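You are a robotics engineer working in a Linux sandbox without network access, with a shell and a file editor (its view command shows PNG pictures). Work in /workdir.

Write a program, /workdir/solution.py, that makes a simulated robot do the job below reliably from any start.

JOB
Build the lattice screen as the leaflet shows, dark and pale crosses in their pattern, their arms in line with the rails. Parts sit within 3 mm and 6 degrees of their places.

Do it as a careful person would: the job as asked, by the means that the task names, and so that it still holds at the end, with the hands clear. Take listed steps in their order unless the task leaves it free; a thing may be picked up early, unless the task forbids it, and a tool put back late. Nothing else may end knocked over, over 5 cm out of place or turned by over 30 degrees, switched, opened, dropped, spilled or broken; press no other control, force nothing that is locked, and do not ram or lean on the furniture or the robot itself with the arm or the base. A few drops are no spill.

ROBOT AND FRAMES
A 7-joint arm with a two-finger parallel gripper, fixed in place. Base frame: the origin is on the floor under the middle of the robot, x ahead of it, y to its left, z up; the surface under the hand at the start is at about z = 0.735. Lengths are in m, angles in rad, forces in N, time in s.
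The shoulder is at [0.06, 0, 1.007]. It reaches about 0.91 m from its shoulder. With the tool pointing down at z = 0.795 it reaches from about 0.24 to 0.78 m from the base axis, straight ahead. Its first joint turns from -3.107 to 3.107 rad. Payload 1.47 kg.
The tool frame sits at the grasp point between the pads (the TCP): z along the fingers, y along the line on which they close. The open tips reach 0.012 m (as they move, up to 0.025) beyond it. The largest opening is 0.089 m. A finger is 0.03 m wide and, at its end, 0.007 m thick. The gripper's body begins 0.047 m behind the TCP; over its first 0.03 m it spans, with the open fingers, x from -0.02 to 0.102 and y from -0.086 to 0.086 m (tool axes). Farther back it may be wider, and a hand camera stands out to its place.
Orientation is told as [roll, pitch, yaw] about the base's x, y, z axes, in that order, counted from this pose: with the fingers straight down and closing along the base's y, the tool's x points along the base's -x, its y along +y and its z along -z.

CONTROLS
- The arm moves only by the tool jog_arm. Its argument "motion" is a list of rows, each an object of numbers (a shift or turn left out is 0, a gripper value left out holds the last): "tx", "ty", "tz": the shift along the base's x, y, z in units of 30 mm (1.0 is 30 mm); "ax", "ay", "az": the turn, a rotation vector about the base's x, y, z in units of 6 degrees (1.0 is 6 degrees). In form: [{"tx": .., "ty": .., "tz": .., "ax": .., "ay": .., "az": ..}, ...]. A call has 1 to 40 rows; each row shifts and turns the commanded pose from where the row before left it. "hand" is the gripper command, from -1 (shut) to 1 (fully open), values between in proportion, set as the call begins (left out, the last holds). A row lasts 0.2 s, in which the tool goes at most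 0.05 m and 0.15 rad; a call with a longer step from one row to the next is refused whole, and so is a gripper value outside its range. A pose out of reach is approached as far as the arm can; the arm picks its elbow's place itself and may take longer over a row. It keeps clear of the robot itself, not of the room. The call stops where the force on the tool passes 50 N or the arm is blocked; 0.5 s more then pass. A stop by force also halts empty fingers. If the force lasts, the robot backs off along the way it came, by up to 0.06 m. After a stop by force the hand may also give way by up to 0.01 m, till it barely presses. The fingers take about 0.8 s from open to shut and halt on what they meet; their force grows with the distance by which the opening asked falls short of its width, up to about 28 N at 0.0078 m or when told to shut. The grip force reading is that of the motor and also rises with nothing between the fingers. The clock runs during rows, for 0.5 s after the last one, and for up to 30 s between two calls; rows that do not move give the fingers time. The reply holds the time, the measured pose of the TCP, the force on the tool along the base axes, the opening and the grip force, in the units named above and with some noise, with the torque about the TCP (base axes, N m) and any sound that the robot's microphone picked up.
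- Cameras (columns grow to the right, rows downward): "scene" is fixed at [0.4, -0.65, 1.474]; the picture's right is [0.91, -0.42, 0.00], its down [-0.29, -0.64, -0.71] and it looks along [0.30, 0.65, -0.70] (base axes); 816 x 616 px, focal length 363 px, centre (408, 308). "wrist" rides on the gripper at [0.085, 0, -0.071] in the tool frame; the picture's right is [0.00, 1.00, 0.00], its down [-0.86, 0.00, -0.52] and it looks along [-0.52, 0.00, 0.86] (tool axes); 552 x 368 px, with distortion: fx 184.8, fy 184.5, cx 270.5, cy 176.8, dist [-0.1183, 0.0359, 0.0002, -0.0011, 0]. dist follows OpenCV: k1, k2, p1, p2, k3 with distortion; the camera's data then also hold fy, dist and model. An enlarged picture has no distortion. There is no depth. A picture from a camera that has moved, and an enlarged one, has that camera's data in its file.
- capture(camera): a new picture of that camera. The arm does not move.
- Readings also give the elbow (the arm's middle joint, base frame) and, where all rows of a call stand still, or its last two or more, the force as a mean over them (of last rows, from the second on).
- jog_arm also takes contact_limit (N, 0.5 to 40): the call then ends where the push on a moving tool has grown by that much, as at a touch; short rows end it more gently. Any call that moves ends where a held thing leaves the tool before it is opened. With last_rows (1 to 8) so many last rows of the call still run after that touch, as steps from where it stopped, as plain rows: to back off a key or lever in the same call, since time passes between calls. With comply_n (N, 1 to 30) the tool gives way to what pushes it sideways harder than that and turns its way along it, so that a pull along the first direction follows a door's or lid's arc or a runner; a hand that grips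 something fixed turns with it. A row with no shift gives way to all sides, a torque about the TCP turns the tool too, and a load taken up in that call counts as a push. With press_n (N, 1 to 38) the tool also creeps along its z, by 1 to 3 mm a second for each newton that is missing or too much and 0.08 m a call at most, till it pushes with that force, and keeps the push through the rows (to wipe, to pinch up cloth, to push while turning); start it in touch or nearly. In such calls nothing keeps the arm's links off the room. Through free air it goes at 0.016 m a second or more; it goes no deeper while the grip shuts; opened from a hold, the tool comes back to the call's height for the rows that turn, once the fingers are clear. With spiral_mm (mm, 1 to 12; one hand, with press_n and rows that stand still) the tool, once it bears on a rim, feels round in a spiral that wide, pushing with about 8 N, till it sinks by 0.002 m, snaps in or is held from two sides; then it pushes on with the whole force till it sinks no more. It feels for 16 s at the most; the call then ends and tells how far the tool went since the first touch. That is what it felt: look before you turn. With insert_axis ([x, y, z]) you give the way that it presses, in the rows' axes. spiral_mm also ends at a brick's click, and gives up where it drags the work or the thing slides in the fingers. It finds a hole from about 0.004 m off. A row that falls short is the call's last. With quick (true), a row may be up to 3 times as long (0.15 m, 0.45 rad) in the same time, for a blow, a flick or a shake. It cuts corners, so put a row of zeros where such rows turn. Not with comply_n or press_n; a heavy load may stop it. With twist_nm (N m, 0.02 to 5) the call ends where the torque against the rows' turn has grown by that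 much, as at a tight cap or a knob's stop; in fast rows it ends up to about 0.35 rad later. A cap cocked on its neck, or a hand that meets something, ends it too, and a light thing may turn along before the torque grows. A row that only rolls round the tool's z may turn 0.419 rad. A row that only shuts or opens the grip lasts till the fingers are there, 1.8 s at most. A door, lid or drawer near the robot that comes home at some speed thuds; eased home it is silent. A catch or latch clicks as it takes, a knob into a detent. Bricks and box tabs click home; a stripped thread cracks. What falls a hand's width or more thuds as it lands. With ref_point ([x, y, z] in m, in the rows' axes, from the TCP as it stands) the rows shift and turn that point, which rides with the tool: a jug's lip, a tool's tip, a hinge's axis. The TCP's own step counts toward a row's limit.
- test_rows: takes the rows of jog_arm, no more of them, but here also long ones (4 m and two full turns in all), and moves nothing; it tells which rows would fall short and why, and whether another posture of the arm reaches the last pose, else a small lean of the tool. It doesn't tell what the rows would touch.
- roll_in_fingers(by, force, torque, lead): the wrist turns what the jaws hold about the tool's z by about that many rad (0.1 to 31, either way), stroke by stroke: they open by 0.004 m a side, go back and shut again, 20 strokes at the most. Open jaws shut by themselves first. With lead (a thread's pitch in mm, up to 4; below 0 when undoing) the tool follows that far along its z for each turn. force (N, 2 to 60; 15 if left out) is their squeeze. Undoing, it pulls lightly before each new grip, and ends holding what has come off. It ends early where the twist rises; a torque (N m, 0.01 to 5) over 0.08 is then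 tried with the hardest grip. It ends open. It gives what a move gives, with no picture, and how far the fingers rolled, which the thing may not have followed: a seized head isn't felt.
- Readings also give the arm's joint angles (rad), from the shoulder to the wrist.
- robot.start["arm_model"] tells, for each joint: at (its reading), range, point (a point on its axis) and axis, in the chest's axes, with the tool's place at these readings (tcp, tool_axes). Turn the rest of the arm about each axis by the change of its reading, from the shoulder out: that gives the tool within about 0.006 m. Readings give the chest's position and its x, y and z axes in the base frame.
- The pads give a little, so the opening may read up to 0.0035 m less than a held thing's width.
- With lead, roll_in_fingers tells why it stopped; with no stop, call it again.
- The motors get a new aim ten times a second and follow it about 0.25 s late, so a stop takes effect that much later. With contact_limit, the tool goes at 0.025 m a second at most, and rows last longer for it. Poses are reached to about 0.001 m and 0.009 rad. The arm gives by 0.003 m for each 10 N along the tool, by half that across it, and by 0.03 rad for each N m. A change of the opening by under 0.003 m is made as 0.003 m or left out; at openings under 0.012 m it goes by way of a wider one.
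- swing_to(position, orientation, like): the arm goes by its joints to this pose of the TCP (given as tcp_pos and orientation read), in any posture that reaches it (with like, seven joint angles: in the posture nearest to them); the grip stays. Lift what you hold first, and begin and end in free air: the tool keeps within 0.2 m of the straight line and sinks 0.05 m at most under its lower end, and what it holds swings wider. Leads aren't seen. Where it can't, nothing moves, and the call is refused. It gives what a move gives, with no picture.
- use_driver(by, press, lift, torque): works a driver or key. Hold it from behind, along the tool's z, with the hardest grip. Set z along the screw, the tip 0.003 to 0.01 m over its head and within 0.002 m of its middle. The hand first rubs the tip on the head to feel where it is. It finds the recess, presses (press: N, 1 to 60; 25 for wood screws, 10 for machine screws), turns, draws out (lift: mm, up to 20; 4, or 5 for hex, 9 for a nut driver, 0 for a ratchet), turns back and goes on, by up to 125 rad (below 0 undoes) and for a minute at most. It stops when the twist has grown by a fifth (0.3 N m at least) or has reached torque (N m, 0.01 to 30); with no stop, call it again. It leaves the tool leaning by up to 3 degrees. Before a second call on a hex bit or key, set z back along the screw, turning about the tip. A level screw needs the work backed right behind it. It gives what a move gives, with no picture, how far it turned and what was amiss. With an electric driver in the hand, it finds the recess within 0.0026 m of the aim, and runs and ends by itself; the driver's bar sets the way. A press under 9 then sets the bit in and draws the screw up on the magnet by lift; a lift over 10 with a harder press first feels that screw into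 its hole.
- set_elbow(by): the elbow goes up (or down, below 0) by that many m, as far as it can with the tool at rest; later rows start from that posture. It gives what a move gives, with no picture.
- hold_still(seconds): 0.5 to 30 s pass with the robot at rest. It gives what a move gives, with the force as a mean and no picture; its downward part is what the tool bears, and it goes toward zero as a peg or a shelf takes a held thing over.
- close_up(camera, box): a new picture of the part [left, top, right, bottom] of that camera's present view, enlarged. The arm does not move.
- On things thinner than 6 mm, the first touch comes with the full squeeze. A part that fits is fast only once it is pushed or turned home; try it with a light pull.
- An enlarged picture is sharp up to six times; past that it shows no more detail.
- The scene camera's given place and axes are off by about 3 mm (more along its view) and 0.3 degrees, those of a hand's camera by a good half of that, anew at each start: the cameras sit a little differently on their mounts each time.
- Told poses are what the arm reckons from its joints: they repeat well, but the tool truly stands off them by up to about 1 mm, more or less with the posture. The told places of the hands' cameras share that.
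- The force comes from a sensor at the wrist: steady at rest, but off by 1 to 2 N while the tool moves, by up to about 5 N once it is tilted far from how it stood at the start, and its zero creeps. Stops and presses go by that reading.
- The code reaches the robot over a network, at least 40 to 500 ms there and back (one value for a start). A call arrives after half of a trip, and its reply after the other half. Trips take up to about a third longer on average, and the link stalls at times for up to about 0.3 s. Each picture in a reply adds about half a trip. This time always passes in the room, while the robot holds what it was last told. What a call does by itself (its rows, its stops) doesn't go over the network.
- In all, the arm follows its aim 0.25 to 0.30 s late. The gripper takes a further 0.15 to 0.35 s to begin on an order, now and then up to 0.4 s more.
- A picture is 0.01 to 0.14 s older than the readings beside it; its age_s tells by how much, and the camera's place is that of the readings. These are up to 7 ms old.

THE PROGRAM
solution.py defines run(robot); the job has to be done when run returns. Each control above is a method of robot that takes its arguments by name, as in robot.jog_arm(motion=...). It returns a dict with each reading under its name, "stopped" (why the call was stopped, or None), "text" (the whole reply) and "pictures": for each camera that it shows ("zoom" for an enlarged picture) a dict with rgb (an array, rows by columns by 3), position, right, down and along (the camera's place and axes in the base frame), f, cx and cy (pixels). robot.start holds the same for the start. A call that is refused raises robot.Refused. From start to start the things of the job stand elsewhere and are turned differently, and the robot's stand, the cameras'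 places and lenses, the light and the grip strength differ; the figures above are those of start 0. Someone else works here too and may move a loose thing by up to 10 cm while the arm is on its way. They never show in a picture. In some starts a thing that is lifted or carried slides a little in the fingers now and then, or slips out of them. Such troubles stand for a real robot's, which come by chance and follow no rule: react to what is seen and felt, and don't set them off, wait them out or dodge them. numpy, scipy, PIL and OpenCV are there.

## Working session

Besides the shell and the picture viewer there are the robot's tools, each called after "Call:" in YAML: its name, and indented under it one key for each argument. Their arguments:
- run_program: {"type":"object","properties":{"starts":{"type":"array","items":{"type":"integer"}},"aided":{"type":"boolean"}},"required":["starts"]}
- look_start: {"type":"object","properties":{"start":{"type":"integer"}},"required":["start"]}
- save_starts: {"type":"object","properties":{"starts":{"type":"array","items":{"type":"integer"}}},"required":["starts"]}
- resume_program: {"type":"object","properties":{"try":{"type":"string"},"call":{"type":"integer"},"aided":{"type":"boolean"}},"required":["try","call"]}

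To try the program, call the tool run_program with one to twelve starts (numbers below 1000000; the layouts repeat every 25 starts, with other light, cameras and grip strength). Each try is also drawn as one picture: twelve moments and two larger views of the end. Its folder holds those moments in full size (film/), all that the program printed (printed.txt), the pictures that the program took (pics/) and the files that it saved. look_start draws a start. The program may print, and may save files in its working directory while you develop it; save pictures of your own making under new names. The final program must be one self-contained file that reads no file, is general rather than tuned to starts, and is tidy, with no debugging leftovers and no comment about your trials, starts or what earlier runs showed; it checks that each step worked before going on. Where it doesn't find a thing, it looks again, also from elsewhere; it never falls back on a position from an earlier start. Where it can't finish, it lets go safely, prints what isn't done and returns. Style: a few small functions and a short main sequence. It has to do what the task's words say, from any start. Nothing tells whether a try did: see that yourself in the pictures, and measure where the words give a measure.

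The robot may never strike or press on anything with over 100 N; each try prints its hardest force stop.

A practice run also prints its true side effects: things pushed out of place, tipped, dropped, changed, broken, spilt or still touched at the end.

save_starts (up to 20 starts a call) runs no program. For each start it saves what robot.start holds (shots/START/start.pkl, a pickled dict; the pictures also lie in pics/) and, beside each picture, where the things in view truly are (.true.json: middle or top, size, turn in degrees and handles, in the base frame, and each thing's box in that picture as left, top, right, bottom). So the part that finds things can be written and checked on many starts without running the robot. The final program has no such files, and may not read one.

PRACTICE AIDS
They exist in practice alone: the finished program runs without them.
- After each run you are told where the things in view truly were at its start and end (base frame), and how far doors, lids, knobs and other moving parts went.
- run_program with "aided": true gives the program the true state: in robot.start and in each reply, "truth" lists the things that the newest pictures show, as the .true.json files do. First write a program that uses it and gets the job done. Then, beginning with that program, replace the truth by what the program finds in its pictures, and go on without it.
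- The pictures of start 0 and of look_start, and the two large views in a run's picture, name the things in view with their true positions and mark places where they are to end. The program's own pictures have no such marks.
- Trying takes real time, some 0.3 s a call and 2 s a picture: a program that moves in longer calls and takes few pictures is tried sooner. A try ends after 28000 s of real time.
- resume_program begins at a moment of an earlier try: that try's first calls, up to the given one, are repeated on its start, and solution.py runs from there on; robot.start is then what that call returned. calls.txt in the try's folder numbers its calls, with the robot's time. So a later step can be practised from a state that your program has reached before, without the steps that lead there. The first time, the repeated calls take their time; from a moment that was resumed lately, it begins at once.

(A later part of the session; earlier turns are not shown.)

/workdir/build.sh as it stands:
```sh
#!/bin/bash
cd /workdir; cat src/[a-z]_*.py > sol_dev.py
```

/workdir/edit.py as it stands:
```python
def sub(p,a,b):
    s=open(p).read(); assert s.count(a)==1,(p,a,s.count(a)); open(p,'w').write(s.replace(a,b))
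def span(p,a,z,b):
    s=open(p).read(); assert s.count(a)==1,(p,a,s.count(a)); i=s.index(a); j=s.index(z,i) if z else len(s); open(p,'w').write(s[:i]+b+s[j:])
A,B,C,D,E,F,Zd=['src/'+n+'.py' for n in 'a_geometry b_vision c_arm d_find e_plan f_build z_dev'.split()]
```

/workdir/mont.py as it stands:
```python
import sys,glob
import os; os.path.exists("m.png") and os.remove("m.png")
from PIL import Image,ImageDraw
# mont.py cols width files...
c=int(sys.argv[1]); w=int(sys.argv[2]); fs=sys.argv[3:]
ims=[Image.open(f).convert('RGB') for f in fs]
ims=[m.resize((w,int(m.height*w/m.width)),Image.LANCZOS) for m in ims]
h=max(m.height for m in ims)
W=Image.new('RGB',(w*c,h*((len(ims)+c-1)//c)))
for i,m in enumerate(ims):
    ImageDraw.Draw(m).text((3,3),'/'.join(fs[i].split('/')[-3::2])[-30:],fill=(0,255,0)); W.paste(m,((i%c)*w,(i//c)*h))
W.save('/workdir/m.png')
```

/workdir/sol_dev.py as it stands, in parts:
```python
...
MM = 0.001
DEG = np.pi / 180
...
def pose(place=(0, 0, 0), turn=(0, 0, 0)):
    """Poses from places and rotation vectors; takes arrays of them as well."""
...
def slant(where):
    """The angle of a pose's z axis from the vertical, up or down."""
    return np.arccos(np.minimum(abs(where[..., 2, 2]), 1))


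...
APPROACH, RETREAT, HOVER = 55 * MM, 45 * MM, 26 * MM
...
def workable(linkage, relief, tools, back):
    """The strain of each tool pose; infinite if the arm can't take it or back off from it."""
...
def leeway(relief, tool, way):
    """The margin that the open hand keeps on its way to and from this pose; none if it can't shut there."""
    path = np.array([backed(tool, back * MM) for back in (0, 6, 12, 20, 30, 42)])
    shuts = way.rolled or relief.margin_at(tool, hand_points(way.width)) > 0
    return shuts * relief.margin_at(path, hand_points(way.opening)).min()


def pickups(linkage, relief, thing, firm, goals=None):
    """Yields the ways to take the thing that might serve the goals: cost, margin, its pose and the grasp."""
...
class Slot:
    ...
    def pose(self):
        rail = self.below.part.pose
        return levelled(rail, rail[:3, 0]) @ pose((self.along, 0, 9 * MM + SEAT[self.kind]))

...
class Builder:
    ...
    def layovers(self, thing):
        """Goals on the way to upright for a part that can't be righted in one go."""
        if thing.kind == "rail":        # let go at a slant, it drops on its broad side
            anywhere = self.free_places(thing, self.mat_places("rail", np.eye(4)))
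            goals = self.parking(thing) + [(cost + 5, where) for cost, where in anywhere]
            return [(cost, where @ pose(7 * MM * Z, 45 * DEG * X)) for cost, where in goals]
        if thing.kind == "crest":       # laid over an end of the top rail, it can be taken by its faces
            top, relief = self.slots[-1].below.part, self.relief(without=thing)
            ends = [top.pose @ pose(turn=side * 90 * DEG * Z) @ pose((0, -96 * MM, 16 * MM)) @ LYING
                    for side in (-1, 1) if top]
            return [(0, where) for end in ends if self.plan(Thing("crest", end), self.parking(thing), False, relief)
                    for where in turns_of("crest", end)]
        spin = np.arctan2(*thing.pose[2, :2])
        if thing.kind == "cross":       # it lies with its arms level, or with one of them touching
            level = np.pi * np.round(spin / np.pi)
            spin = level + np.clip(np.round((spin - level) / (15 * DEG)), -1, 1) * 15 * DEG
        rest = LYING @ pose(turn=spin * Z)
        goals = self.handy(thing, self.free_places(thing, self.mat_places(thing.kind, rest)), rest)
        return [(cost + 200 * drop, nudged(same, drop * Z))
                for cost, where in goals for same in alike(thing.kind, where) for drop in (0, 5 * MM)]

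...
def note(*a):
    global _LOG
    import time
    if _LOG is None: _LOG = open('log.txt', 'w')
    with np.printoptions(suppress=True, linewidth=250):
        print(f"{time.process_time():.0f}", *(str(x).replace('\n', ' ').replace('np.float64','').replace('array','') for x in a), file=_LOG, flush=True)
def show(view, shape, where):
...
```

```bash
cd /workdir && cat >> t_dbg.py <<'EOF'
if th.kind=='rail':
    print('with goals',[(round(c,1),m) for c,m,wh,w in itertools.islice(pickups(b.linkage,rel,th,False,goals),6)])
    for c,m,wh,w in itertools.islice(pickups(b.linkage,rel,th,False),4):
        tools=np.array([g for _,g in goals])@w.hold; cs=workable(b.linkage,rel,tools,RETREAT)
        print(w.hold[:3].round(2).tolist(), np.unique((slant(tools)/DEG).round()), np.unique(tools[:,2,2].round(1)), np.isfinite(cs).sum(), [leeway(rel,t,w) for t in tools[np.isfinite(cs)][:10]])
EOF
OMP_NUM_THREADS=1 python t_dbg.py 3 | sed 's/np.float64//g' | cut -c1-330
```

```text
no rail can be taken
rail [-0.24   0.122 -0.012] 90 goals 210 pinned False pickups [((3.4), (0.014), 0.018000000000000002, 15), ((3.4), (0.014), 0.018000000000000002, 15), ((5.0), (0.008), 0.018000000000000002, 21), ((5.0), (0.008), 0.018000000000000002, 21)]
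with goals [((3.4), (0.014)), ((5.0), (0.008))]
[[0.97, -0.0, 0.26, -0.06], [-0.26, -0.0, 0.97, -0.03], [0.0, -1.0, -0.0, 0.0]] [47.] [0.7] 0 []
[[0.97, -0.0, 0.26, -0.06], [0.26, -0.0, -0.97, 0.03], [0.0, 1.0, -0.0, 0.0]] [47.] [-0.7] 35 [(0.0), (0.0), (0.0), (0.0), (0.0), (0.0), (0.0), (0.0), (0.0), (0.0)]
[[0.97, -0.0, 0.26, -0.06], [-0.26, -0.0, 0.97, -0.03], [0.0, -1.0, -0.0, 0.0]] [47.] [0.7] 0 []
[[0.97, -0.0, 0.26, -0.06], [0.26, -0.0, -0.97, 0.03], [0.0, 1.0, -0.0, 0.0]] [47.] [-0.7] 35 [(0.0), (0.0), (0.0), (0.0), (0.0), (0.0), (0.0), (0.0), (0.0), (0.0)]
```

```bash
cd /workdir && cat > /tmp/e2.py <<'EOF'
from edit import *
sub(F,'''            return [(cost, where @ pose(7 * MM * Z, 45 * DEG * X)) for cost, where in goals]
''','''            return [(cost + drop / 5, where @ pose((7 + drop) * MM * Z, 45 * DEG * X))
                    for cost, where in goals for drop in (0, 5, 10)]
''')
EOF
python /tmp/e2.py && ./build.sh && OMP_NUM_THREADS=1 python t_dbg.py 3 | sed 's/np.float64//g' | cut -c1-230 | head -3; cp sol_dev.py solution.py
```

```text
Traceback (most recent call last):
  File "/workdir/t_dbg.py", line 8, in <module>
    slot=b.open_slots()[0]
         ~~~~~~~~~~~~~~^^^
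IndexError: list index out of range
```

Call:
run_program:
  starts: [10,25,28,31,32,36]

```text
start 10: the program ran to its end; ended at 1443 s after 955 calls; force stops 0; side effects: none; picture: runs/014_start10/film.png
truly, at the start (base frame, m): dark turned cross middle [0.24, 0.481, 0.778], turned -81.0 degrees; pale turned cross middle [0.546, 0.048, 0.778], turned 39.0 degrees; pale turned cross middle [0.443, 0.085, 0.778], turned 104.0 degrees; dark turned cross middle [0.195, 0.325, 0.778], turned 170.0 degrees; lattice rail middle [0.213, 0.595, 0.753], turned -45.0 degrees; pale turned cross middle [0.312, 0.33, 0.778], turned -148.0 degrees; dark turned cross middle [0.273, 0.262, 0.778], turned -62.0 degrees; dark turned cross middle [0.336, 0.281, 0.778], turned 48.0 degrees; pale turned cross middle [0.491, 0.054, 0.778], turned 41.0 degrees; lattice rail middle [0.263, 0.645, 0.753], turned -45.0 degrees; dark turned cross middle [0.084, 0.61, 0.778], turned -98.0 degrees; pale turned cross middle [0.546, 0.191, 0.778], turned 140.0 degrees; pale turned cross middle [0.495, 0.144, 0.778], turned 143.0 degrees; dark turned cross middle [0.016, 0.554, 0.778], turned 84.0 degrees; lattice rail middle [0.588, 0.221, 0.753], turned -45.0 degrees; arched crest middle [0.653, 0.265, 0.772], turned -115.0 degrees
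truly, at the end (base frame, m): dark turned cross middle [0.348, 0.461, 0.804], turned -45.0 degrees; pale turned cross middle [0.418, 0.39, 0.944], turned -45.0 degrees; lattice rail middle [0.401, 0.408, 0.839], turned -45.0 degrees; pale turned cross middle [0.454, 0.355, 0.874], turned 135.0 degrees; dark turned cross middle [0.454, 0.355, 0.944], turned -45.0 degrees; dark turned cross middle [0.348, 0.461, 0.944], turned 135.0 degrees; pale turned cross middle [0.383, 0.426, 0.944], turned -45.0 degrees; lattice rail middle [0.401, 0.409, 0.909], turned -45.0 degrees; dark turned cross middle [0.419, 0.39, 0.874], turned -45.0 degrees; pale turned cross middle [0.348, 0.462, 0.874], turned 135.0 degrees; dark turned cross middle [0.383, 0.426, 0.874], turned 135.0 degrees; lattice rail middle [0.401, 0.408, 0.979], turned 135.0 degrees; arched crest middle [0.401, 0.408, 1.004], turned -45.0 degrees; turned finial middle [0.348, 0.462, 1.002], turned -1.0 degrees; turned finial middle [0.822, 0.149, 0.745], turned -145.0 degrees; hose connector middle [-0.115, 0.839, 0.769], turned -45.0 degrees
Looking again: experiment
Looking again: the finial lies badly in the fingers
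Looking again: no finial can be taken
Looking again: no finial can be taken
Looking again: no finial can be taken
Not done: finial

start 25: the program ran to its end; ended at 1489 s after 987 calls; force stops 0; side effects: none; picture: runs/014_start25/film.png
truly, at the start (base frame, m): dark turned cross middle [0.152, 0.474, 0.762], turned -49.0 degrees; pale turned cross middle [0.564, 0.031, 0.778], turned 135.0 degrees; pale turned cross middle [0.405, 0.234, 0.778], turned 94.0 degrees; dark turned cross middle [0.228, 0.461, 0.782], turned -150.0 degrees; lattice rail middle [0.213, 0.595, 0.753], turned -45.0 degrees; pale turned cross middle [0.759, 0.233, 0.778], turned 138.0 degrees; dark turned cross middle [0.032, 0.501, 0.778], turned -109.0 degrees; dark turned cross middle [0.346, 0.337, 0.778], turned -140.0 degrees; pale turned cross middle [0.334, 0.211, 0.778], turned -107.0 degrees; lattice rail middle [0.263, 0.645, 0.753], turned -45.0 degrees; dark turned cross middle [0.205, 0.361, 0.778], turned 31.0 degrees; pale turned cross middle [0.404, 0.127, 0.778], turned -138.0 degrees; pale turned cross middle [0.301, 0.272, 0.778], turned -177.0 degrees; dark turned cross middle [0.073, 0.627, 0.778], turned 102.0 degrees; lattice rail middle [0.631, 0.142, 0.753], turned -88.0 degrees; arched crest middle [0.484, 0.453, 0.768], turned -20.0 degrees
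truly, at the end (base frame, m): lattice rail middle [0.401, 0.408, 0.839], turned -45.0 degrees; lattice rail middle [0.401, 0.408, 0.909], turned -45.0 degrees; dark turned cross middle [0.349, 0.461, 0.944], turned 135.0 degrees; lattice rail middle [0.402, 0.408, 0.979], turned -45.0 degrees; arched crest middle [0.402, 0.408, 1.004], turned -45.0 degrees; turned finial middle [0.349, 0.461, 1.002], turned 68.0 degrees; turned finial middle [0.454, 0.355, 1.002], turned 23.0 degrees; hose connector middle [-0.115, 0.839, 0.769], turned -45.0 degrees
Looking again: no crest can be taken
Looking again: no crest can be taken
Looking again: no crest can be taken
Looking again: no crest can be taken
Not done: crest

start 28: the program ran to its end; ended at 1479 s after 985 calls; force stops 0; side effects: none; picture: runs/014_start28/film.png
truly, at the start (base frame, m): dark turned cross middle [0.071, 0.541, 0.778], turned 144.0 degrees; pale turned cross middle [0.341, 0.26, 0.778], turned -103.0 degrees; pale turned cross middle [0.337, 0.389, 0.778], turned -148.0 degrees; dark turned cross middle [-0.014, 0.643, 0.778], turned -16.0 degrees; lattice rail middle [0.128, 0.767, 0.753], turned -56.0 degrees; pale turned cross middle [0.308, 0.339, 0.778], turned 133.0 degrees; dark turned cross middle [0.222, 0.632, 0.778], turned 138.0 degrees; dark turned cross middle [0.166, 0.537, 0.778], turned 77.0 degrees; pale turned cross middle [0.134, 0.467, 0.778], turned 148.0 degrees; lattice rail middle [0.228, 0.751, 0.753], turned -45.0 degrees; dark turned cross middle [0.03, 0.723, 0.778], turned 175.0 degrees; pale turned cross middle [0.726, 0.376, 0.778], turned 2.0 degrees; pale turned cross middle [0.521, 0.19, 0.778], turned 99.0 degrees;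 dark turned cross middle [0.064, 0.633, 0.761], turned -56.0 degrees; lattice rail middle [0.554, 0.284, 0.753], turned -53.0 degrees; arched crest middle [0.552, 0.422, 0.772], turned 44.0 degrees
truly, at the end (base frame, m): dark turned cross middle [0.347, 0.532, 0.874], turned 135.0 degrees; pale turned cross middle [0.312, 0.568, 0.874], turned -44.0 degrees; pale turned cross middle [0.348, 0.532, 0.804], turned 135.0 degrees; dark turned cross middle [0.418, 0.461, 0.804], turned -45.0 degrees; lattice rail middle [0.365, 0.515, 0.909], turned -45.0 degrees; pale turned cross middle [0.383, 0.497, 0.804], turned 135.0 degrees; dark turned cross middle [0.383, 0.497, 0.874], turned 135.0 degrees; dark turned cross middle [0.312, 0.567, 0.804], turned 135.0 degrees; pale turned cross middle [0.418, 0.462, 0.874], turned 136.0 degrees; lattice rail middle [0.365, 0.515, 0.979], turned -45.0 degrees; dark turned cross middle [0.312, 0.568, 0.944], turned 135.0 degrees; pale turned cross middle [0.383, 0.498, 0.944], turned 135.0 degrees; pale turned cross middle [0.347, 0.533, 0.944], turned 135.0 degrees; dark turned cross middle [0.418, 0.462, 0.944], turned -45.0 degrees; lattice rail middle [0.365, 0.515, 0.839], turned -45.0 degrees; arched crest middle [0.365, 0.515, 1.004], turned -45.0 degrees
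Looking again: no crest can be taken
Looking again: no crest can be taken
Looking again: no crest can be taken
Looking again: no crest can be taken
Not done: crest

start 31: the program ran to its end; ended at 1531 s after 973 calls; force stops 0; side effects: none; picture: runs/014_start31/film.png
truly, at the start (base frame, m): dark turned cross middle [0.515, 0.309, 0.778], turned 18.0 degrees; pale turned cross middle [0.362, 0.306, 0.778], turned 149.0 degrees; pale turned cross middle [0.462, 0.243, 0.778], turned 167.0 degrees; dark turned cross middle [0.438, 0.394, 0.778], turned -154.0 degrees; lattice rail middle [0.319, 0.631, 0.753], turned -45.0 degrees; pale turned cross middle [0.639, 0.258, 0.76], turned -36.0 degrees; dark turned cross middle [0.156, 0.656, 0.769], turned -161.0 degrees; dark turned cross middle [0.283, 0.406, 0.778], turned 41.0 degrees; pale turned cross middle [0.576, 0.19, 0.778], turned -60.0 degrees; lattice rail middle [0.358, 0.761, 0.753], turned -60.0 degrees; dark turned cross middle [0.457, 0.345, 0.778], turned -150.0 degrees; pale turned cross middle [0.356, 0.384, 0.778], turned 98.0 degrees; pale turned cross middle [0.716, 0.17, 0.778], turned 142.0 degrees; dark turned cross middle [0.194, 0.465, 0.778], turned -59.0 degrees; lattice rail middle [0.694, 0.256, 0.753], turned -45.0 degrees; arched crest middle [0.761, 0.305, 0.772], turned -139.0 degrees
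truly, at the end (base frame, m): dark turned cross middle [0.454, 0.497, 0.804], turned -45.0 degrees; pale turned cross middle [0.524, 0.427, 0.944], turned 135.0 degrees; pale turned cross middle [0.454, 0.498, 0.874], turned 135.0 degrees; dark turned cross middle [0.56, 0.391, 0.804], turned 135.0 degrees; lattice rail middle [0.507, 0.444, 0.839], turned -45.0 degrees; pale turned cross middle [0.489, 0.461, 0.804], turned -45.0 degrees; dark turned cross middle [0.559, 0.391, 0.944], turned 135.0 degrees; dark turned cross middle [0.524, 0.426, 0.874], turned -44.0 degrees; pale turned cross middle [0.56, 0.391, 0.874], turned -45.0 degrees; lattice rail middle [0.507, 0.445, 0.979], turned -45.0 degrees; dark turned cross middle [0.489, 0.462, 0.874], turned 135.0 degrees; pale turned cross middle [0.525, 0.426, 0.804], turned 135.0 degrees; pale turned cross middle [0.489, 0.463, 0.944], turned 135.0 degrees; dark turned cross middle [0.454, 0.498, 0.944], turned -45.0 degrees; lattice rail middle [0.507, 0.444, 0.909], turned -45.0 degrees; arched crest middle [0.423, 0.361, 0.768], turned 135.0 degrees
Looking again: the crest lies badly in the fingers
Looking again: the crest lies badly in the fingers
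Looking again: no crest can be taken
Looking again: no crest can be taken
Not done: crest

start 32: the program ran to its end; ended at 1170 s after 609 calls; force stops 0; side effects: none; picture: runs/014_start32/film.png
truly, at the start (base frame, m): dark turned cross middle [0.2, 0.439, 0.778], turned -109.0 degrees; pale turned cross middle [0.362, 0.397, 0.778], turned 15.0 degrees; pale turned cross middle [0.334, 0.309, 0.778], turned -27.0 degrees; dark turned cross middle [0.175, 0.542, 0.778], turned -8.0 degrees; lattice rail middle [0.214, 0.666, 0.753], turned -45.0 degrees; pale turned cross middle [0.608, 0.146, 0.778], turned -148.0 degrees; dark turned cross middle [0.19, 0.614, 0.778], turned 47.0 degrees; dark turned cross middle [0.051, 0.585, 0.778], turned -73.0 degrees; pale turned cross middle [0.423, 0.311, 0.778], turned 161.0 degrees; lattice rail middle [0.262, 0.76, 0.753], turned 127.0 degrees; dark turned cross middle [0.284, 0.352, 0.778], turned 159.0 degrees; pale turned cross middle [0.523, 0.115, 0.778], turned 13.0 degrees; pale turned cross middle [0.557, 0.272, 0.761], turned 125.0 degrees; dark turned cross middle [0.261, 0.473, 0.778], turned 0.0 degrees; lattice rail middle [0.588, 0.291, 0.753], turned -45.0 degrees; arched crest middle [0.746, 0.347, 0.768], turned -2.0 degrees
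truly, at the end (base frame, m): dark turned cross middle [0.418, 0.461, 0.874], turned -45.0 degrees; pale turned cross middle [0.383, 0.497, 0.804], turned -45.0 degrees; pale turned cross middle [0.348, 0.532, 0.874], turned -45.0 degrees; dark turned cross middle [0.383, 0.497, 0.874], turned -45.0 degrees; lattice rail middle [0.401, 0.479, 0.839], turned -45.0 degrees; pale turned cross middle [0.418, 0.461, 0.944], turned 135.0 degrees; dark turned cross middle [0.454, 0.426, 0.804], turned 135.0 degrees; dark turned cross middle [0.454, 0.426, 0.944], turned -45.0 degrees; pale turned cross middle [0.419, 0.461, 0.804], turned 135.0 degrees; lattice rail middle [0.401, 0.479, 0.979], turned 135.0 degrees; dark turned cross middle [0.348, 0.532, 0.944], turned 135.0 degrees; pale turned cross middle [0.453, 0.426, 0.874], turned -45.0 degrees; pale turned cross middle [0.383, 0.497, 0.944], turned 134.0 degrees; dark turned cross middle [0.348, 0.532, 0.804], turned -45.0 degrees; lattice rail middle [0.401, 0.479, 0.909], turned -45.0 degrees; arched crest middle [0.4, 0.479, 1.004], turned -46.0 degrees
The screen is built.

start 36: the program ran to its end; ended at 1704 s after 925 calls; force stops 0; side effects: none; picture: runs/014_start36/film.png
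truly, at the start (base frame, m): dark turned cross middle [0.25, 0.304, 0.778], turned -87.0 degrees; pale turned cross middle [0.401, 0.238, 0.778], turned -51.0 degrees; pale turned cross middle [0.189, 0.363, 0.778], turned -130.0 degrees; dark turned cross middle [0.012, 0.704, 0.778], turned 56.0 degrees; lattice rail middle [0.143, 0.666, 0.753], turned -45.0 degrees; pale turned cross middle [0.409, 0.148, 0.778], turned 7.0 degrees; dark turned cross middle [0.132, 0.524, 0.778], turned -143.0 degrees; dark turned cross middle [0.147, 0.467, 0.778], turned 71.0 degrees; pale turned cross middle [0.254, 0.405, 0.778], turned 10.0 degrees; lattice rail middle [0.192, 0.716, 0.753], turned -45.0 degrees; dark turned cross middle [0.12, 0.403, 0.778], turned -79.0 degrees; pale turned cross middle [0.338, 0.3, 0.778], turned -91.0 degrees; pale turned cross middle [0.451, 0.088, 0.778], turned 62.0 degrees; dark turned cross middle [-0.004, 0.519, 0.778], turned 136.0 degrees; lattice rail middle [0.547, 0.265, 0.753], turned -42.0 degrees; arched crest middle [0.641, 0.37, 0.768], turned -66.0 degrees
truly, at the end (base frame, m): dark turned cross middle [0.348, 0.462, 0.874], turned -45.0 degrees; pale turned cross middle [0.277, 0.533, 0.874], turned -45.0 degrees; pale turned cross middle [0.312, 0.498, 0.944], turned -45.0 degrees; dark turned cross middle [0.383, 0.427, 0.944], turned 134.0 degrees; lattice rail middle [0.33, 0.479, 0.839], turned -45.0 degrees; pale turned cross middle [0.383, 0.427, 0.874], turned -45.0 degrees; dark turned cross middle [0.383, 0.426, 0.804], turned 135.0 degrees; dark turned cross middle [0.277, 0.532, 0.804], turned 135.0 degrees; pale turned cross middle [0.312, 0.497, 0.804], turned -45.0 degrees; lattice rail middle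 [0.33, 0.48, 0.979], turned -45.0 degrees; dark turned cross middle [0.312, 0.497, 0.874], turned -45.0 degrees; pale turned cross middle [0.348, 0.461, 0.804], turned -45.0 degrees; pale turned cross middle [0.347, 0.463, 0.944], turned 135.0 degrees; dark turned cross middle [0.277, 0.533, 0.944], turned 135.0 degrees; lattice rail middle [0.33, 0.48, 0.909], turned -45.0 degrees; arched crest middle [0.33, 0.481, 1.004], turned -45.0 degrees
Looking again: no crest can be taken
Looking again: no crest can be taken
Looking again: no crest can be taken
Looking again: no crest can be taken
Not done: crest
```

```bash
cd /workdir; for s in 25 28 36; do echo == $s; n=$(grep -n "MISHAP" runs/014_start$s/log.txt | head -1 | cut -d: -f1); head -$n runs/014_start$s/log.txt | grep -E "refine crest|MISFIT crest|INSPECT" | tail -14 | cut -c1-150; done
```

```text
== 25
210 refine crest 0.44 [-0.1 -0.5  0.3] [-0.6 -0.1 -0.7] fit192
210 INSPECT 0 False
210 INSPECT 2 True
210 INSPECT 3 True
211 refine crest 0.66 [ 0. -0. -0.] [ 0.5 -0.5 -0.1] fit195
211 refine crest 0.67 [-0.1 -0.   0.1] [ 0.2 -0.2 -0.1] fit196
213 refine crest 0.63 [ 0.1 -0.3  0.1] [ 0.6 -0.1 -0.6] fit200
213 MISFIT crest 0.3 0.9 [0.402  0.4084 1.0037]
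213 INSPECT 0 True
213 INSPECT 0 True
213 refine crest 0.43 [ 0.2 -0.4  0.3] [-1.2  0.2 -0.5] fit203
213 INSPECT 0 False
213 INSPECT 2 True
213 INSPECT 3 True
== 28
187 refine crest 0.47 [-0.4  0.3  0.7] [-1.1  1.2 -0. ] fit188
187 INSPECT 0 False
187 INSPECT 2 True
188 INSPECT 3 True
188 refine crest 0.69 [-0.1 -0.1  0.1] [-0.3  0.3  0.1] fit191
188 refine crest 0.71 [-0.1  0.1  0. ] [ 0.6 -0.4  0.1] fit192
192 refine crest 0.64 [-0.8  0.  -0. ] [ 0.2 -0.5  0.2] fit199
192 MISFIT crest 0.8 0.5 [0.3653 0.5154 1.001 ]
192 INSPECT 0 True
192 INSPECT 0 True
192 refine crest 0.45 [-0.1  0.4  0.7] [-0.6  0.7  0.5] fit202
192 INSPECT 0 False
192 INSPECT 2 True
192 INSPECT 3 True
== 36
172 refine crest 0.46 [ 0.4 -0.2  0. ] [-0.5 -0.6  0.5] fit182
172 INSPECT 0 False
173 INSPECT 2 False
173 INSPECT 3 True
174 refine crest 0.61 [0.  0.1 0.1] [0.2 0.1 0.2] fit185
174 refine crest 0.7 [0.  0.  0.2] [ 0.  -0.3 -0. ] fit186
175 refine crest 0.55 [-0.   0.5  0.3] [ 0.3  0.3 -0.2] fit190
175 MISFIT crest 0.5 0.5 [0.3296 0.4808 1.0034]
176 INSPECT 0 True
176 INSPECT 0 True
176 refine crest 0.5 [ 0.1 -0.1  0.1] [-0.2 -0.9  0.5] fit193
176 INSPECT 0 False
176 INSPECT 2 False
176 INSPECT 3 True
```

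```bash
cd /workdir && s=31; n=$(grep -n "PICK crest" runs/014_start$s/log.txt | head -1 | cut -d: -f1); tail -n +$n runs/014_start$s/log.txt | grep -vE "^[0-9]+     |swivel|swung|INSPECT|refine (cross|rail)|MISFIT (dark|cross|rail)" | head -70 | cut -c1-200
```

```text
164 PICK crest False [0.762  0.3061 0.7726] firm True rolled False cost 0.27 0.014 0.028 slant 15
165 refine crest 0.91 [-0.3 -0.3 -0.1] [ 0.4  0.6 -0.1] fit134
165 refine crest 0.87 [ 0.  -0.1 -0.1] [-0.1 -0.   0. ] fit135
165 held crest ((0.73), ([-0.3, -0.3, -0. ]), ([ 0.1, -0.3, -0.4])) ((0.73), ([-0.5, -0.3,  0.1]), ([ 0.1, -0.3, -0.5])) 
165 fit136
166 held crest ((0.71), ([-0.2, -0.3, -0.1]), ([-0.,  0., -0.])) ((0.76), ([-0.3, -0.5, -0. ]), ([0. , 0.1, 0.2])) 
166 fit137
167 lowered, high by [-0.   0.3  0.6]
167 refine crest 0.64 [-0.   0.2  0.1] [ 0.1  0.1 -0.1] fit139
167 MISFIT crest 0.2 0.2 [0.5076 0.4455 1.0038]
170  finial [0.662 0.112 0.766] 24 True
170 PICK finial False [0.6619 0.1121 0.7661] firm True rolled False cost -0.33 0.02 0.034 slant 1
171 refine finial 0.87 [-0.3 -0.3 -0. ] [-0.7  1.2  0.4] fit140
171 refine finial 0.83 [-0.2  0.  -0.2] [-0.1 -0.1 -0.4] fit141
172 held finial ((0.82), ([-0.2, -0.1,  0.1]), ([ 3.4,  0.2, -0. ])) ((0.83), ([-0.6, -0.1,  0.6]), ([ 3.4,  0.7, -0.3])) 
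172 fit142
173 held finial ((0.68), ([-0.1, -0.1, -0. ]), ([-0.2, -0.2,  0. ])) ((0.69), ([-0.5, -0.1,  0.4]), ([-0.2,  0.1,  0.1])) 
173 fit143
173 lowered, high by [0.2 0.4 0.2]
173 refine finial 0.8 [ 0.2 -0.   0.2] [ 0.3 -0.1  0.3] fit145
173 MISFIT finial 0.3 0.3 [0.4547 0.4983 1.0019]
174  finial [0.836 0.291 0.766] 24 True
174 PICK finial False [0.8364 0.2913 0.7661] firm True rolled False cost 0.67 0.02 0.034 slant 30
175 refine finial 0.68 [-0.4 -0.5 -0.2] [-0.3  0.2  0. ] fit146
175 refine finial 0.91 [-0.1  0.   0.5] [-0.1  0.1  0. ] fit147
175 held finial ((0.77), ([ 0.1, -0.4, -0.2]), ([0.3, 0.1, 0.2])) ((0.78), ([ 0.4, -0.5, -0.5]), ([0.5, 0. , 0.3])) 
175 fit148
176 held finial ((0.58), ([ 0. , -0.2,  0. ]), ([ 0.1, -0.2,  0.1])) ((0.58), ([-0.1, -0.3,  0.1]), ([ 0.3, -0.3,  0.2])) 
176 fit149
176 lowered, high by [-0.2  0.2  0.6]
176 refine finial 0.69 [-0.1  0.6 -0.5] [0.1 0.1 0. ] fit151
176 MISFIT finial 0.8 0.2 [0.5599 0.3924 1.0012]
177 refine finial 0.73 [0.3 0.4 0.4] [-0.5  0.1  0.1] fit152
177 MISFIT finial 1.0 0.4 [0.5603 0.3928 1.0016]
177 refine finial 0.75 [0.2 0.4 0.1] [-0.2  0.1 -0. ] fit153
177 MISFIT finial 0.6 0.0 [0.4548 0.4987 1.002 ]
177 refine crest 0.5 [-0.8 -0.2  0.5] [-1.1  0.7  0.5] fit154
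178  crest [0.508 0.445 1.004] 2 True
178 PICK crest False [0.5076 0.4455 1.0038] firm True rolled False cost -0.27 0.014 0.026000000000000002 slant 0
178 refine crest 0.69 [-0.6 -0.  -0. ] [-0.7  0.3 -0.2] fit157
178 refine crest 0.6 [ 0.  -0.2  0.1] [-0.  -0.2  0.3] fit158
179 held crest ((0.45), ([0. , 0.3, 0.1]), ([ 0.1, -0.1,  0. ])) ((0.65), ([-0.3,  0.3, -1.6]), ([  0. , -18.7,  -0.3])) SLID
179 fit159
180 held crest ((0.39), ([ 0.2, -0. ,  0.1]), ([-0.1,  0.1, -0. ])) ((0.76), ([ 0.7, -0.4,  0.6]), ([-0.1, 16.5,  0.1])) SLID
180 fit160
180 held crest ((0.73), ([-0.3,  0.1, -0. ]), ([-0. , -0. ,  0.1])) ((0.72), ([-0.7,  0.1,  1.1]), ([-0. ,  2.3,  0.1])) 
181 fit161
181 lowered, high by [ 1.6  0.7 10.3]
181 held crest ((0.74), ([ 0.1, -0.1,  0.1]), ([-0.1,  0.1, -0.1])) ((0.71), ([-0.1, -0.2,  1. ]), ([-0.1,  2.3, -0. ])) 
181 fit163
181 lowered, high by [-0.3 -0.6  2.9]
181 lowered, high by [-1.1 -0.3  1.1]
182 refine crest 0.66 [-0.4  0.   0.2] [-0.5  0.3 -0.3] fit165
182 MISFIT crest 0.4 0.7 [0.507  0.4451 1.0037]
182 refine finial 0.72 [-0.4 -0.4  0. ] [ 0.2 -0.1  0. ] fit166
182 MISFIT finial 0.7 0.2 [0.5598 0.3924 1.0017]
182 refine finial 0.75 [-0.1  0.   0.1] [-0.1  0.1  0. ] fit167
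182 MISFIT finial 0.6 0.2 [0.4548 0.4988 1.002 ]
182 refine crest 0.49 [-0.2 -0.4  0.6] [-0.5  0.5 -0.4] fit168
183  crest [0.507 0.445 1.004] 2 True
183 PICK crest False [0.507  0.4451 1.0037] firm True rolled False cost -0.27 0.014 0.026000000000000002 slant 1
183 refine crest 0.61 [ 0.2 -0.1  0. ] [-0.3  0.1  0.1] fit171
184 refine crest 0.66 [0.1 0.1 0.1] [ 0.7 -0.8  0.4] fit172
184 held crest ((0.47), ([-0.1, -0. , -0.1]), ([ 0.,  0., -0.])) ((0.63), ([ 0. ,  0. , -3.4]), ([  0.1, -19.4,  -0.4])) SLID
184 fit173
184 MISHAP the crest lies badly in the fingers
186 held crest ((0.5), ([-0. , -0. , -0.1]), ([ 0.1,  0.1, -0.2])) ((0.81), ([-0. , -0.1,  2. ]), ([-0.3, 16.4,  0.4])) SLID
186 fit174
187 held crest ((0.76), ([ 0.2, -0.1,  0.2]), ([-0.1,  0.1, -0.1])) ((0.76), ([ 0.4, -0.1,  0.4]), ([-0.1,  0.7, -0.1])) 
187 fit175
```

```bash
cd /workdir && s=10; n=$(grep -n "CARRY crest" runs/014_start$s/log.txt | head -1 | cut -d: -f1); tail -n +$n runs/014_start$s/log.txt | grep -vE "^[0-9]+     |swivel|swung|INSPECT|refine (cross|rail)|MISFIT (dark|cross|rail)|^[0-9]+ fit" | head -70 | cut -c1-200
```

```text
108 CARRY crest [0.397 0.258 0.751] 67 False
112 CARRY finial [0.584 0.3   0.766] 256 True
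112 PICK finial False [0.5838 0.3002 0.766 ] firm True rolled False cost -0.33 0.02 0.034 slant 0
112 refine finial 0.88 [-0.5 -0.3  0.2] [-0.2 -0.2 -0. ] fit027
112 refine finial 0.82 [0.1 0.2 0.2] [-0.  -0.1  1.9] fit028
113 held finial ((0.86), ([0.3, 0. , 0.3]), ([-0.7,  0. , -0.3])) ((0.87), ([0.4, 0.1, 0.2]), ([-0.7, -0. , -0.5])) 
113 held finial ((0.75), ([-0.1, -0. , -0.1]), ([-0. , -0.3, -0.1])) ((0.75), ([-0.3,  0. ,  0. ]), ([-0. , -0.2, -0.1])) 
113 lowered, high by [0.1 0.7 0.2]
113 refine finial 0.86 [-0.2  0.8 -0. ] [ 0.1 -0.2 -0.1] fit031
115  cross [0.241 0.481 0.778] 2 True
115 PICK cross True [0.2407 0.4806 0.778 ] firm True rolled False cost -0.33 0.0203 0.034 slant 0
117 held cross ((0.8), ([-0.1, -0.2, -0.5]), ([-1.3,  0.1, -0. ])) ((0.8), ([-0.1, -0.2, -0.5]), ([-1.3,  0. , -0. ])) 
118 held cross ((0.66), ([-0.1,  0.2,  0. ]), ([0.1, 0.1, 0.1])) ((0.66), ([-0.2,  0.2,  0.1]), ([0.1, 0.1, 0. ])) 
118 refine foot 0.91 [ 0.3 -0.1  0.1] [0. 0. 0.] fit036
118 lowered, high by [-0.1  0.2  0.2]
120  cross [0.443 0.085 0.778] 2 True
120 PICK cross False [0.4428 0.0847 0.778 ] firm True rolled False cost -0.33 0.0203 0.034 slant 0
122 held cross ((0.78), ([-0.1, -0.2, -0.3]), ([ 1.5,  0.3, -0. ])) ((0.78), ([-0. , -0.2, -0.3]), ([ 1.5,  0.2, -0. ])) 
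123 held cross ((0.69), ([0.4, 0.1, 0.3]), ([ 0.1, -0.1,  0.2])) ((0.69), ([0.6, 0.1, 0.6]), ([0. , 0.8, 0.2])) 
123 refine foot 0.96 [-0.1 -0.  -0.1] [-0. -0. -0.] fit042
123 lowered, high by [0.  0.3 0.2]
125  cross [0.546 0.191 0.78 ] 2 True
125 PICK cross False [0.5461 0.1908 0.7795] firm True rolled False cost -0.33 0.0203 0.034 slant 0
127 held cross ((0.77), ([-0.1, -0.3,  0.2]), ([-0.7,  0.3,  0.1])) ((0.77), ([-0.2, -0.3,  0.2]), ([-0.7,  0.3,  0.1])) 
128 held cross ((0.69), ([-0. ,  0.1,  0.1]), ([-0. ,  0.1, -0.2])) ((0.69), ([-0.1,  0.1,  0.3]), ([-0.1,  0.2, -0.2])) 
128 refine foot 0.96 [-0.   0.2 -0. ] [-0.  0.  0.] fit048
128 lowered, high by [ 0.6 -0.3  0.2]
129  cross [0.195 0.325 0.778] 2 True
129 PICK cross True [0.1951 0.3251 0.778 ] firm True rolled False cost -0.33 0.0203 0.034 slant 0
131 held cross ((0.82), ([0.1, 0.1, 0.5]), ([-0.2,  0.3,  0. ])) ((0.82), ([0.1, 0.1, 0.5]), ([-0.2,  0.4,  0. ])) 
133 held cross ((0.65), ([-0.1, -0.4, -0.2]), ([-0.1,  0.4,  0.1])) ((0.66), ([-0.1, -0.4, -0.2]), ([-0. ,  0.3,  0.2])) 
133 refine foot 0.87 [ 0.   0.  -0.1] [ 0.  0. -0.] fit054
133 lowered, high by [-0.4 -0.1 -0.2]
135  rail [0.214 0.595 0.753] 2 True
135 PICK rail False [0.214  0.5954 0.7535] firm True rolled False cost 0.33 0.026 0.038 slant 2
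136 held rail ((0.94), ([-0.2,  0.4, -0.2]), ([ 0.1, -0.1, -0.2])) ((0.94), ([-0.2,  0.4, -0.2]), ([ 0.1, -0.1, -0.2])) 
136 held rail ((0.91), ([ 0.2, -0.5,  0. ]), ([-0.1,  0. , -0.1])) ((0.91), ([ 0.2, -0.5,  0. ]), ([ 0. ,  0. , -0.1])) 
136 lowered, high by [-0.5  0.5  0.4]
138  cross [0.495 0.144 0.778] 2 True
138 PICK cross False [0.4952 0.144  0.778 ] firm True rolled False cost -0.33 0.0203 0.034 slant 0
140 held cross ((0.76), ([-0.1,  0.1,  0.1]), ([0.5, 0.2, 0.4])) ((0.76), ([-0.1,  0.1,  0.1]), ([0.5, 0.2, 0.4])) 
142 held cross ((0.66), ([0. , 0. , 0.2]), ([ 0., -0.,  0.])) ((0.66), ([-0. ,  0. ,  0.4]), ([0.1, 0.4, 0. ])) 
142 lowered, high by [-0.2  0.3  0.3]
143  cross [0.016 0.554 0.778] 2 True
143 PICK cross True [0.0165 0.5536 0.778 ] firm True rolled False cost -0.33 0.0203 0.034 slant 0
145 held cross ((0.81), ([0.1, 0.1, 0.2]), ([-0.2,  0.3, -0. ])) ((0.81), ([0.1, 0.1, 0.2]), ([-0.2,  0.3, -0. ])) 
147 held cross ((0.7), ([-0.6, -0.1, -1.3]), ([0. , 0.1, 7.1])) ((0.71), ([-0.4, -0.1, -1.5]), ([-0. , -0. ,  7.1])) 
149 held cross ((0.69), ([ 0.2, -0. , -0.1]), ([ 0. , -0.1, -0.2])) ((0.69), ([ 0.3, -0. , -0.2]), ([ 0. , -0.2, -0.1])) 
149 lowered, high by [0.3 0.3 0.2]
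150  cross [0.084 0.61  0.778] 2 True
150 PICK cross True [0.0844 0.6101 0.778 ] firm True rolled False cost -0.33 0.0203 0.034 slant 0
152 held cross ((0.8), ([-0. ,  0.1, -0.1]), ([-0.1,  0.4,  0.1])) ((0.8), ([-0. ,  0.1, -0.1]), ([-0.1,  0.4,  0.1])) 
154 held cross ((0.66), ([ 0. , -0.1,  0.2]), ([0.1, 0.1, 0.2])) ((0.67), ([-0.1, -0.1,  0.3]), ([0.1, 0.3, 0.2])) 
154 lowered, high by [ 0.  -0.1  0.2]
155  cross [0.312 0.33  0.778] 2 True
155 PICK cross False [0.3119 0.3301 0.778 ] firm True rolled False cost -0.33 0.0203 0.034 slant 0
156 held cross ((0.8), ([ 0.3, -0.1,  0. ]), ([1.8, 0.3, 0.3])) ((0.79), ([ 0.3, -0.1, -0. ]), ([1.8, 0.3, 0.3])) 
158 held cross ((0.7), ([-0.1,  0.1,  0.2]), ([-0. , -0. , -0.1])) ((0.71), ([-0.2,  0.2,  0.3]), ([-0. ,  0.1, -0.2])) 
158 lowered, high by [ 1.5 -0.5  0.3]
160  rail [0.263 0.645 0.753] 2 True
160 PICK rail False [0.2635 0.6448 0.7532] firm True rolled False cost 0.33 0.026 0.038 slant 1
161 held rail ((0.94), ([ 0.3, -0.1,  0. ]), ([-0.,  0.,  0.])) ((0.94), ([ 0.3, -0.1,  0. ]), ([-0.,  0.,  0.])) 
162 held rail ((0.89), ([0.3, 0.3, 0. ]), ([ 0. , -0. ,  0.1])) ((0.89), ([ 0.3,  0.4, -0. ]), ([-0. , -0. ,  0.1])) 
162 lowered, high by [ 1.9 -0.6  8.1]
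162 lowered, high by [-0.6  0.2  4.2]
162 held rail ((0.8), ([-0.3, -0.1, -0.6]), ([-0. , -2.7,  0.1])) ((0.9), ([-0.3, -0.1, -0.9]), ([ 0. , -3. ,  0.1])) SLID
162 lowered, high by [0.2 0.1 0.7]
164  cross [0.336 0.28  0.778] 2 True
164 PICK cross True [0.3358 0.2805 0.778 ] firm True rolled False cost -0.33 0.0203 0.034 slant 0
166 held cross ((0.77), ([ 0. ,  0.1, -0.1]), ([-1.3,  0.3,  0.1])) ((0.77), ([ 0.1,  0.1, -0.1]), ([-1.3,  0.3,  0.1])) 
```

```bash
cd /workdir && s=10; n=$(grep -n "PICK crest" runs/014_start$s/log.txt | tail -3 | head -1 | cut -d: -f1); tail -n +$n runs/014_start$s/log.txt | grep -vE "^[0-9]+     |swivel|swung|INSPECT|refine (cross|rail)|MISFIT (dark|cross|rail)" | head -90 | cut -c1-200; python mont.py 3 520 runs/014_start25/fit192.jpg runs/014_start28/fit188.jpg runs/014_start31/fit154.jpg runs/014_start31/fit159.jpg runs/014_start31/fit160.jpg runs/014_start31/fit173.jpg
```

```text
188 PICK crest False [0.3965 0.2577 0.7513] firm False rolled False cost 2.67 0.04 0.052000000000000005 slant 15
189 refine crest 0.86 [0.1 0.3 0.1] [-0.5 -0.2  0. ] fit150
189 refine crest 0.68 [ 0.2  0.2 -0.7] [ 0.5 -0.4  0. ] fit151
190 held crest ((0.78), ([ 0.3, -0.3, -0. ]), ([ 0.2,  0.1, -0.1])) ((0.78), ([ 0.6, -0.3, -0.3]), ([ 0. ,  0.3, -0.1])) 
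190 fit152
191 held crest ((0.68), ([-0.2, -0. , -0.2]), ([-1.3, -0.2,  0.2])) ((0.68), ([-0.2, -0. , -0.3]), ([-1.4, -0.2,  0.2])) 
191 fit153
191 lowered, high by [-0.8  0.4  0.2]
191 refine crest 0.82 [-0.3  0.3  0.3] [-0.7 -0.6  0. ] fit154
193 CARRY crest [0.333 0.476 0.995] 436 True
193 PICK crest False [0.3331 0.4765 0.9952] firm False rolled False cost 3.03 0.014 0.026000000000000002 slant 89
194 refine crest 0.82 [-0.4  0.4 -0.1] [ 0.7  0.8 -0.4] fit155
194 refine crest 0.8 [ 0.4 -0.6  0. ] [-0.  -0.1  0.3] fit156
195 held crest ((0.67), ([0.1, 0.2, 0.1]), ([ 0.2, -0. , -0.3])) ((0.64), ([0.1, 0.4, 0.2]), ([-0.2, -0. , -0.7])) 
195 fit157
196 held crest ((0.7), ([ 0.3, -0.1,  0.1]), ([-0.5, -0.1, -0.5])) ((0.73), ([ 0.5, -0.2, -0.1]), ([-0.5, -0.1, -0.4])) 
196 fit158
196 lowered, high by [-0.5  0.   0.5]
196 refine crest 0.95 [-0.9  0.4  0.3] [-0.   0.1 -0.7] fit159
196  crest [0.254 0.559 0.768] 2 True
196 PICK crest False [0.2535 0.5585 0.7682] firm True rolled False cost -0.77 0.014 0.026000000000000002 slant 0
197 refine crest 0.95 [-0.  -0.3  0.1] [-0.2  0.3 -0. ] fit160
197 refine crest 0.91 [ 0.   0.1 -0. ] [-0.  -0.1  0.1] fit161
197 held crest ((0.71), ([ 0.1,  0.1, -0.1]), ([ 0.2,  0. , -0.2])) ((0.72), ([ 0.2,  0.2, -0.1]), ([ 0.3,  0.1, -0.4])) 
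197 fit162
198 held crest ((0.65), ([-0.1, -0.1,  0.1]), ([ 0.1, -0.1, -0.2])) ((0.66), ([-0.3, -0.1,  0.4]), ([ 0.1,  0.1, -0.2])) 
198 fit163
198 lowered, high by [1.2 0.6 0.7]
198 refine crest 0.76 [ 0.5 -0.2  0.4] [0.4 0.1 0.2] fit165
198 MISFIT crest 0.7 0.5 [0.4015 0.408  1.0042]
201  finial [0.617 0.299 0.77 ] 24 True
201 PICK finial False [0.6166 0.299  0.7699] firm True rolled False cost -0.33 0.02 0.034 slant 0
201 refine finial 0.89 [ 0.3 -0.1  0.1] [-0.1  0.1  0.1] fit166
201 refine finial 0.87 [0.1 0.1 0.2] [-0.   0.  -1.9] fit167
202 held finial ((0.86), ([-0.2,  0.1, -0.6]), ([-3.3,  0.4,  0.3])) ((0.86), ([ 0.2,  0.1, -1. ]), ([-3.3, -0.1, -0.3])) 
202 fit168
204 held finial ((0.78), ([-0.2, -0.1, -0.2]), ([ 0.1, -0.2, -0. ])) ((0.8), ([ 0.1, -0.1, -0.5]), ([ 0.2, -0.7, -0.4])) 
204 fit169
204 lowered, high by [0.1 1.8 0.2]
204 refine finial 0.89 [-0.1  0.4  0.2] [-0.1 -0.   0.3] fit171
204 MISFIT finial 0.4 0.1 [0.3482 0.462  1.0021]
205 CARRY finial [0.82  0.161 0.745] 360 True
205 PICK finial False [0.8202 0.1614 0.7452] firm False rolled False cost 3.0 0.02 0.034 slant 45
206 refine finial 0.8 [-0.3  0.2  0. ] [-0.6 -0.4 -0. ] fit172
206 refine finial 0.8 [-0.1  0.1  0.2] [-0.7  0.7  0. ] fit173
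207 held finial ((0.82), ([ 0.1, -0.2,  0.2]), ([ 0.3, -0.1, -0.3])) ((0.82), ([ 0.1, -0.2,  0.2]), ([ 0.2, -0.1, -0.4])) 
207 fit174
207 MISHAP the finial lies badly in the fingers
209 refine finial 0.74 [ 0.1 -0.1 -0.4] [-0.2  0.3  0. ] fit175
209 MISFIT finial 0.3 0.3 [0.3483 0.4619 1.0017]
209 refine crest 0.54 [0.2 0.4 0. ] [ 0.3 -0.7  0.5] fit176
209 MISFIT crest 0.6 1.2 [0.4017 0.4084 1.0043]
213 refine finial 0.02 [ 0.6 -0.5 -0. ] [-0.  -0.3  0.7] fit180
219 found 9 finial False [0.8227 0.1488 0.7455] 0.61 90 0
219 found 9 finial False [ 0.95   -0.1505  0.7508] 0.51 87 0
219 missing []
219 lay181
219 /workdir/runs/014_start10 476 MB
220 CARRY finial [0.823 0.149 0.745] 360 False
221 CARRY finial [0.823 0.149 0.745] 360 False
222 CARRY finial [0.823 0.149 0.745] 462 False
222 MISHAP no finial can be taken
222 refine finial 0.66 [-0.1 -0.1  0.5] [ 0.1 -0.2  0.1] fit182
222 MISFIT finial 0.6 0.2 [0.3482 0.4618 1.0022]
222 refine crest 0.57 [0.3 0.  0.1] [ 0.1 -0.3 -0.5] fit183
222 MISFIT crest 0.8 1.2 [0.402  0.4084 1.0043]
226 refine finial 0.61 [0.2 0.1 0.1] [ 0.1 -0.1 -0.1] fit187
226 missing []
226 lay188
226 /workdir/runs/014_start10 476 MB
227 CARRY finial [0.823 0.149 0.745] 360 False
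228 CARRY finial [0.823 0.149 0.745] 360 False
229 CARRY finial [0.823 0.149 0.745] 466 False
229 MISHAP no finial can be taken
229 refine finial 0.67 [ 0.1 -0.1  0.1] [0.  0.1 0.1] fit189
229 MISFIT finial 0.4 0.2 [0.3484 0.4618 1.0023]
229 refine crest 0.55 [ 0.2 -0.   0.1] [ 0.1 -0.  -0.1] fit190
229 MISFIT crest 0.8 1.3 [0.4022 0.4084 1.0044]
233 refine finial 0.62 [0.  0.  0.1] [-0.1 -0.  -0.1] fit194
233 missing []
233 lay195
233 /workdir/runs/014_start10 476 MB
234 CARRY finial [0.823 0.149 0.745] 360 False
235 CARRY finial [0.823 0.149 0.745] 360 False
236 CARRY finial [0.823 0.149 0.745] 466 False
236 MISHAP no finial can be taken
```

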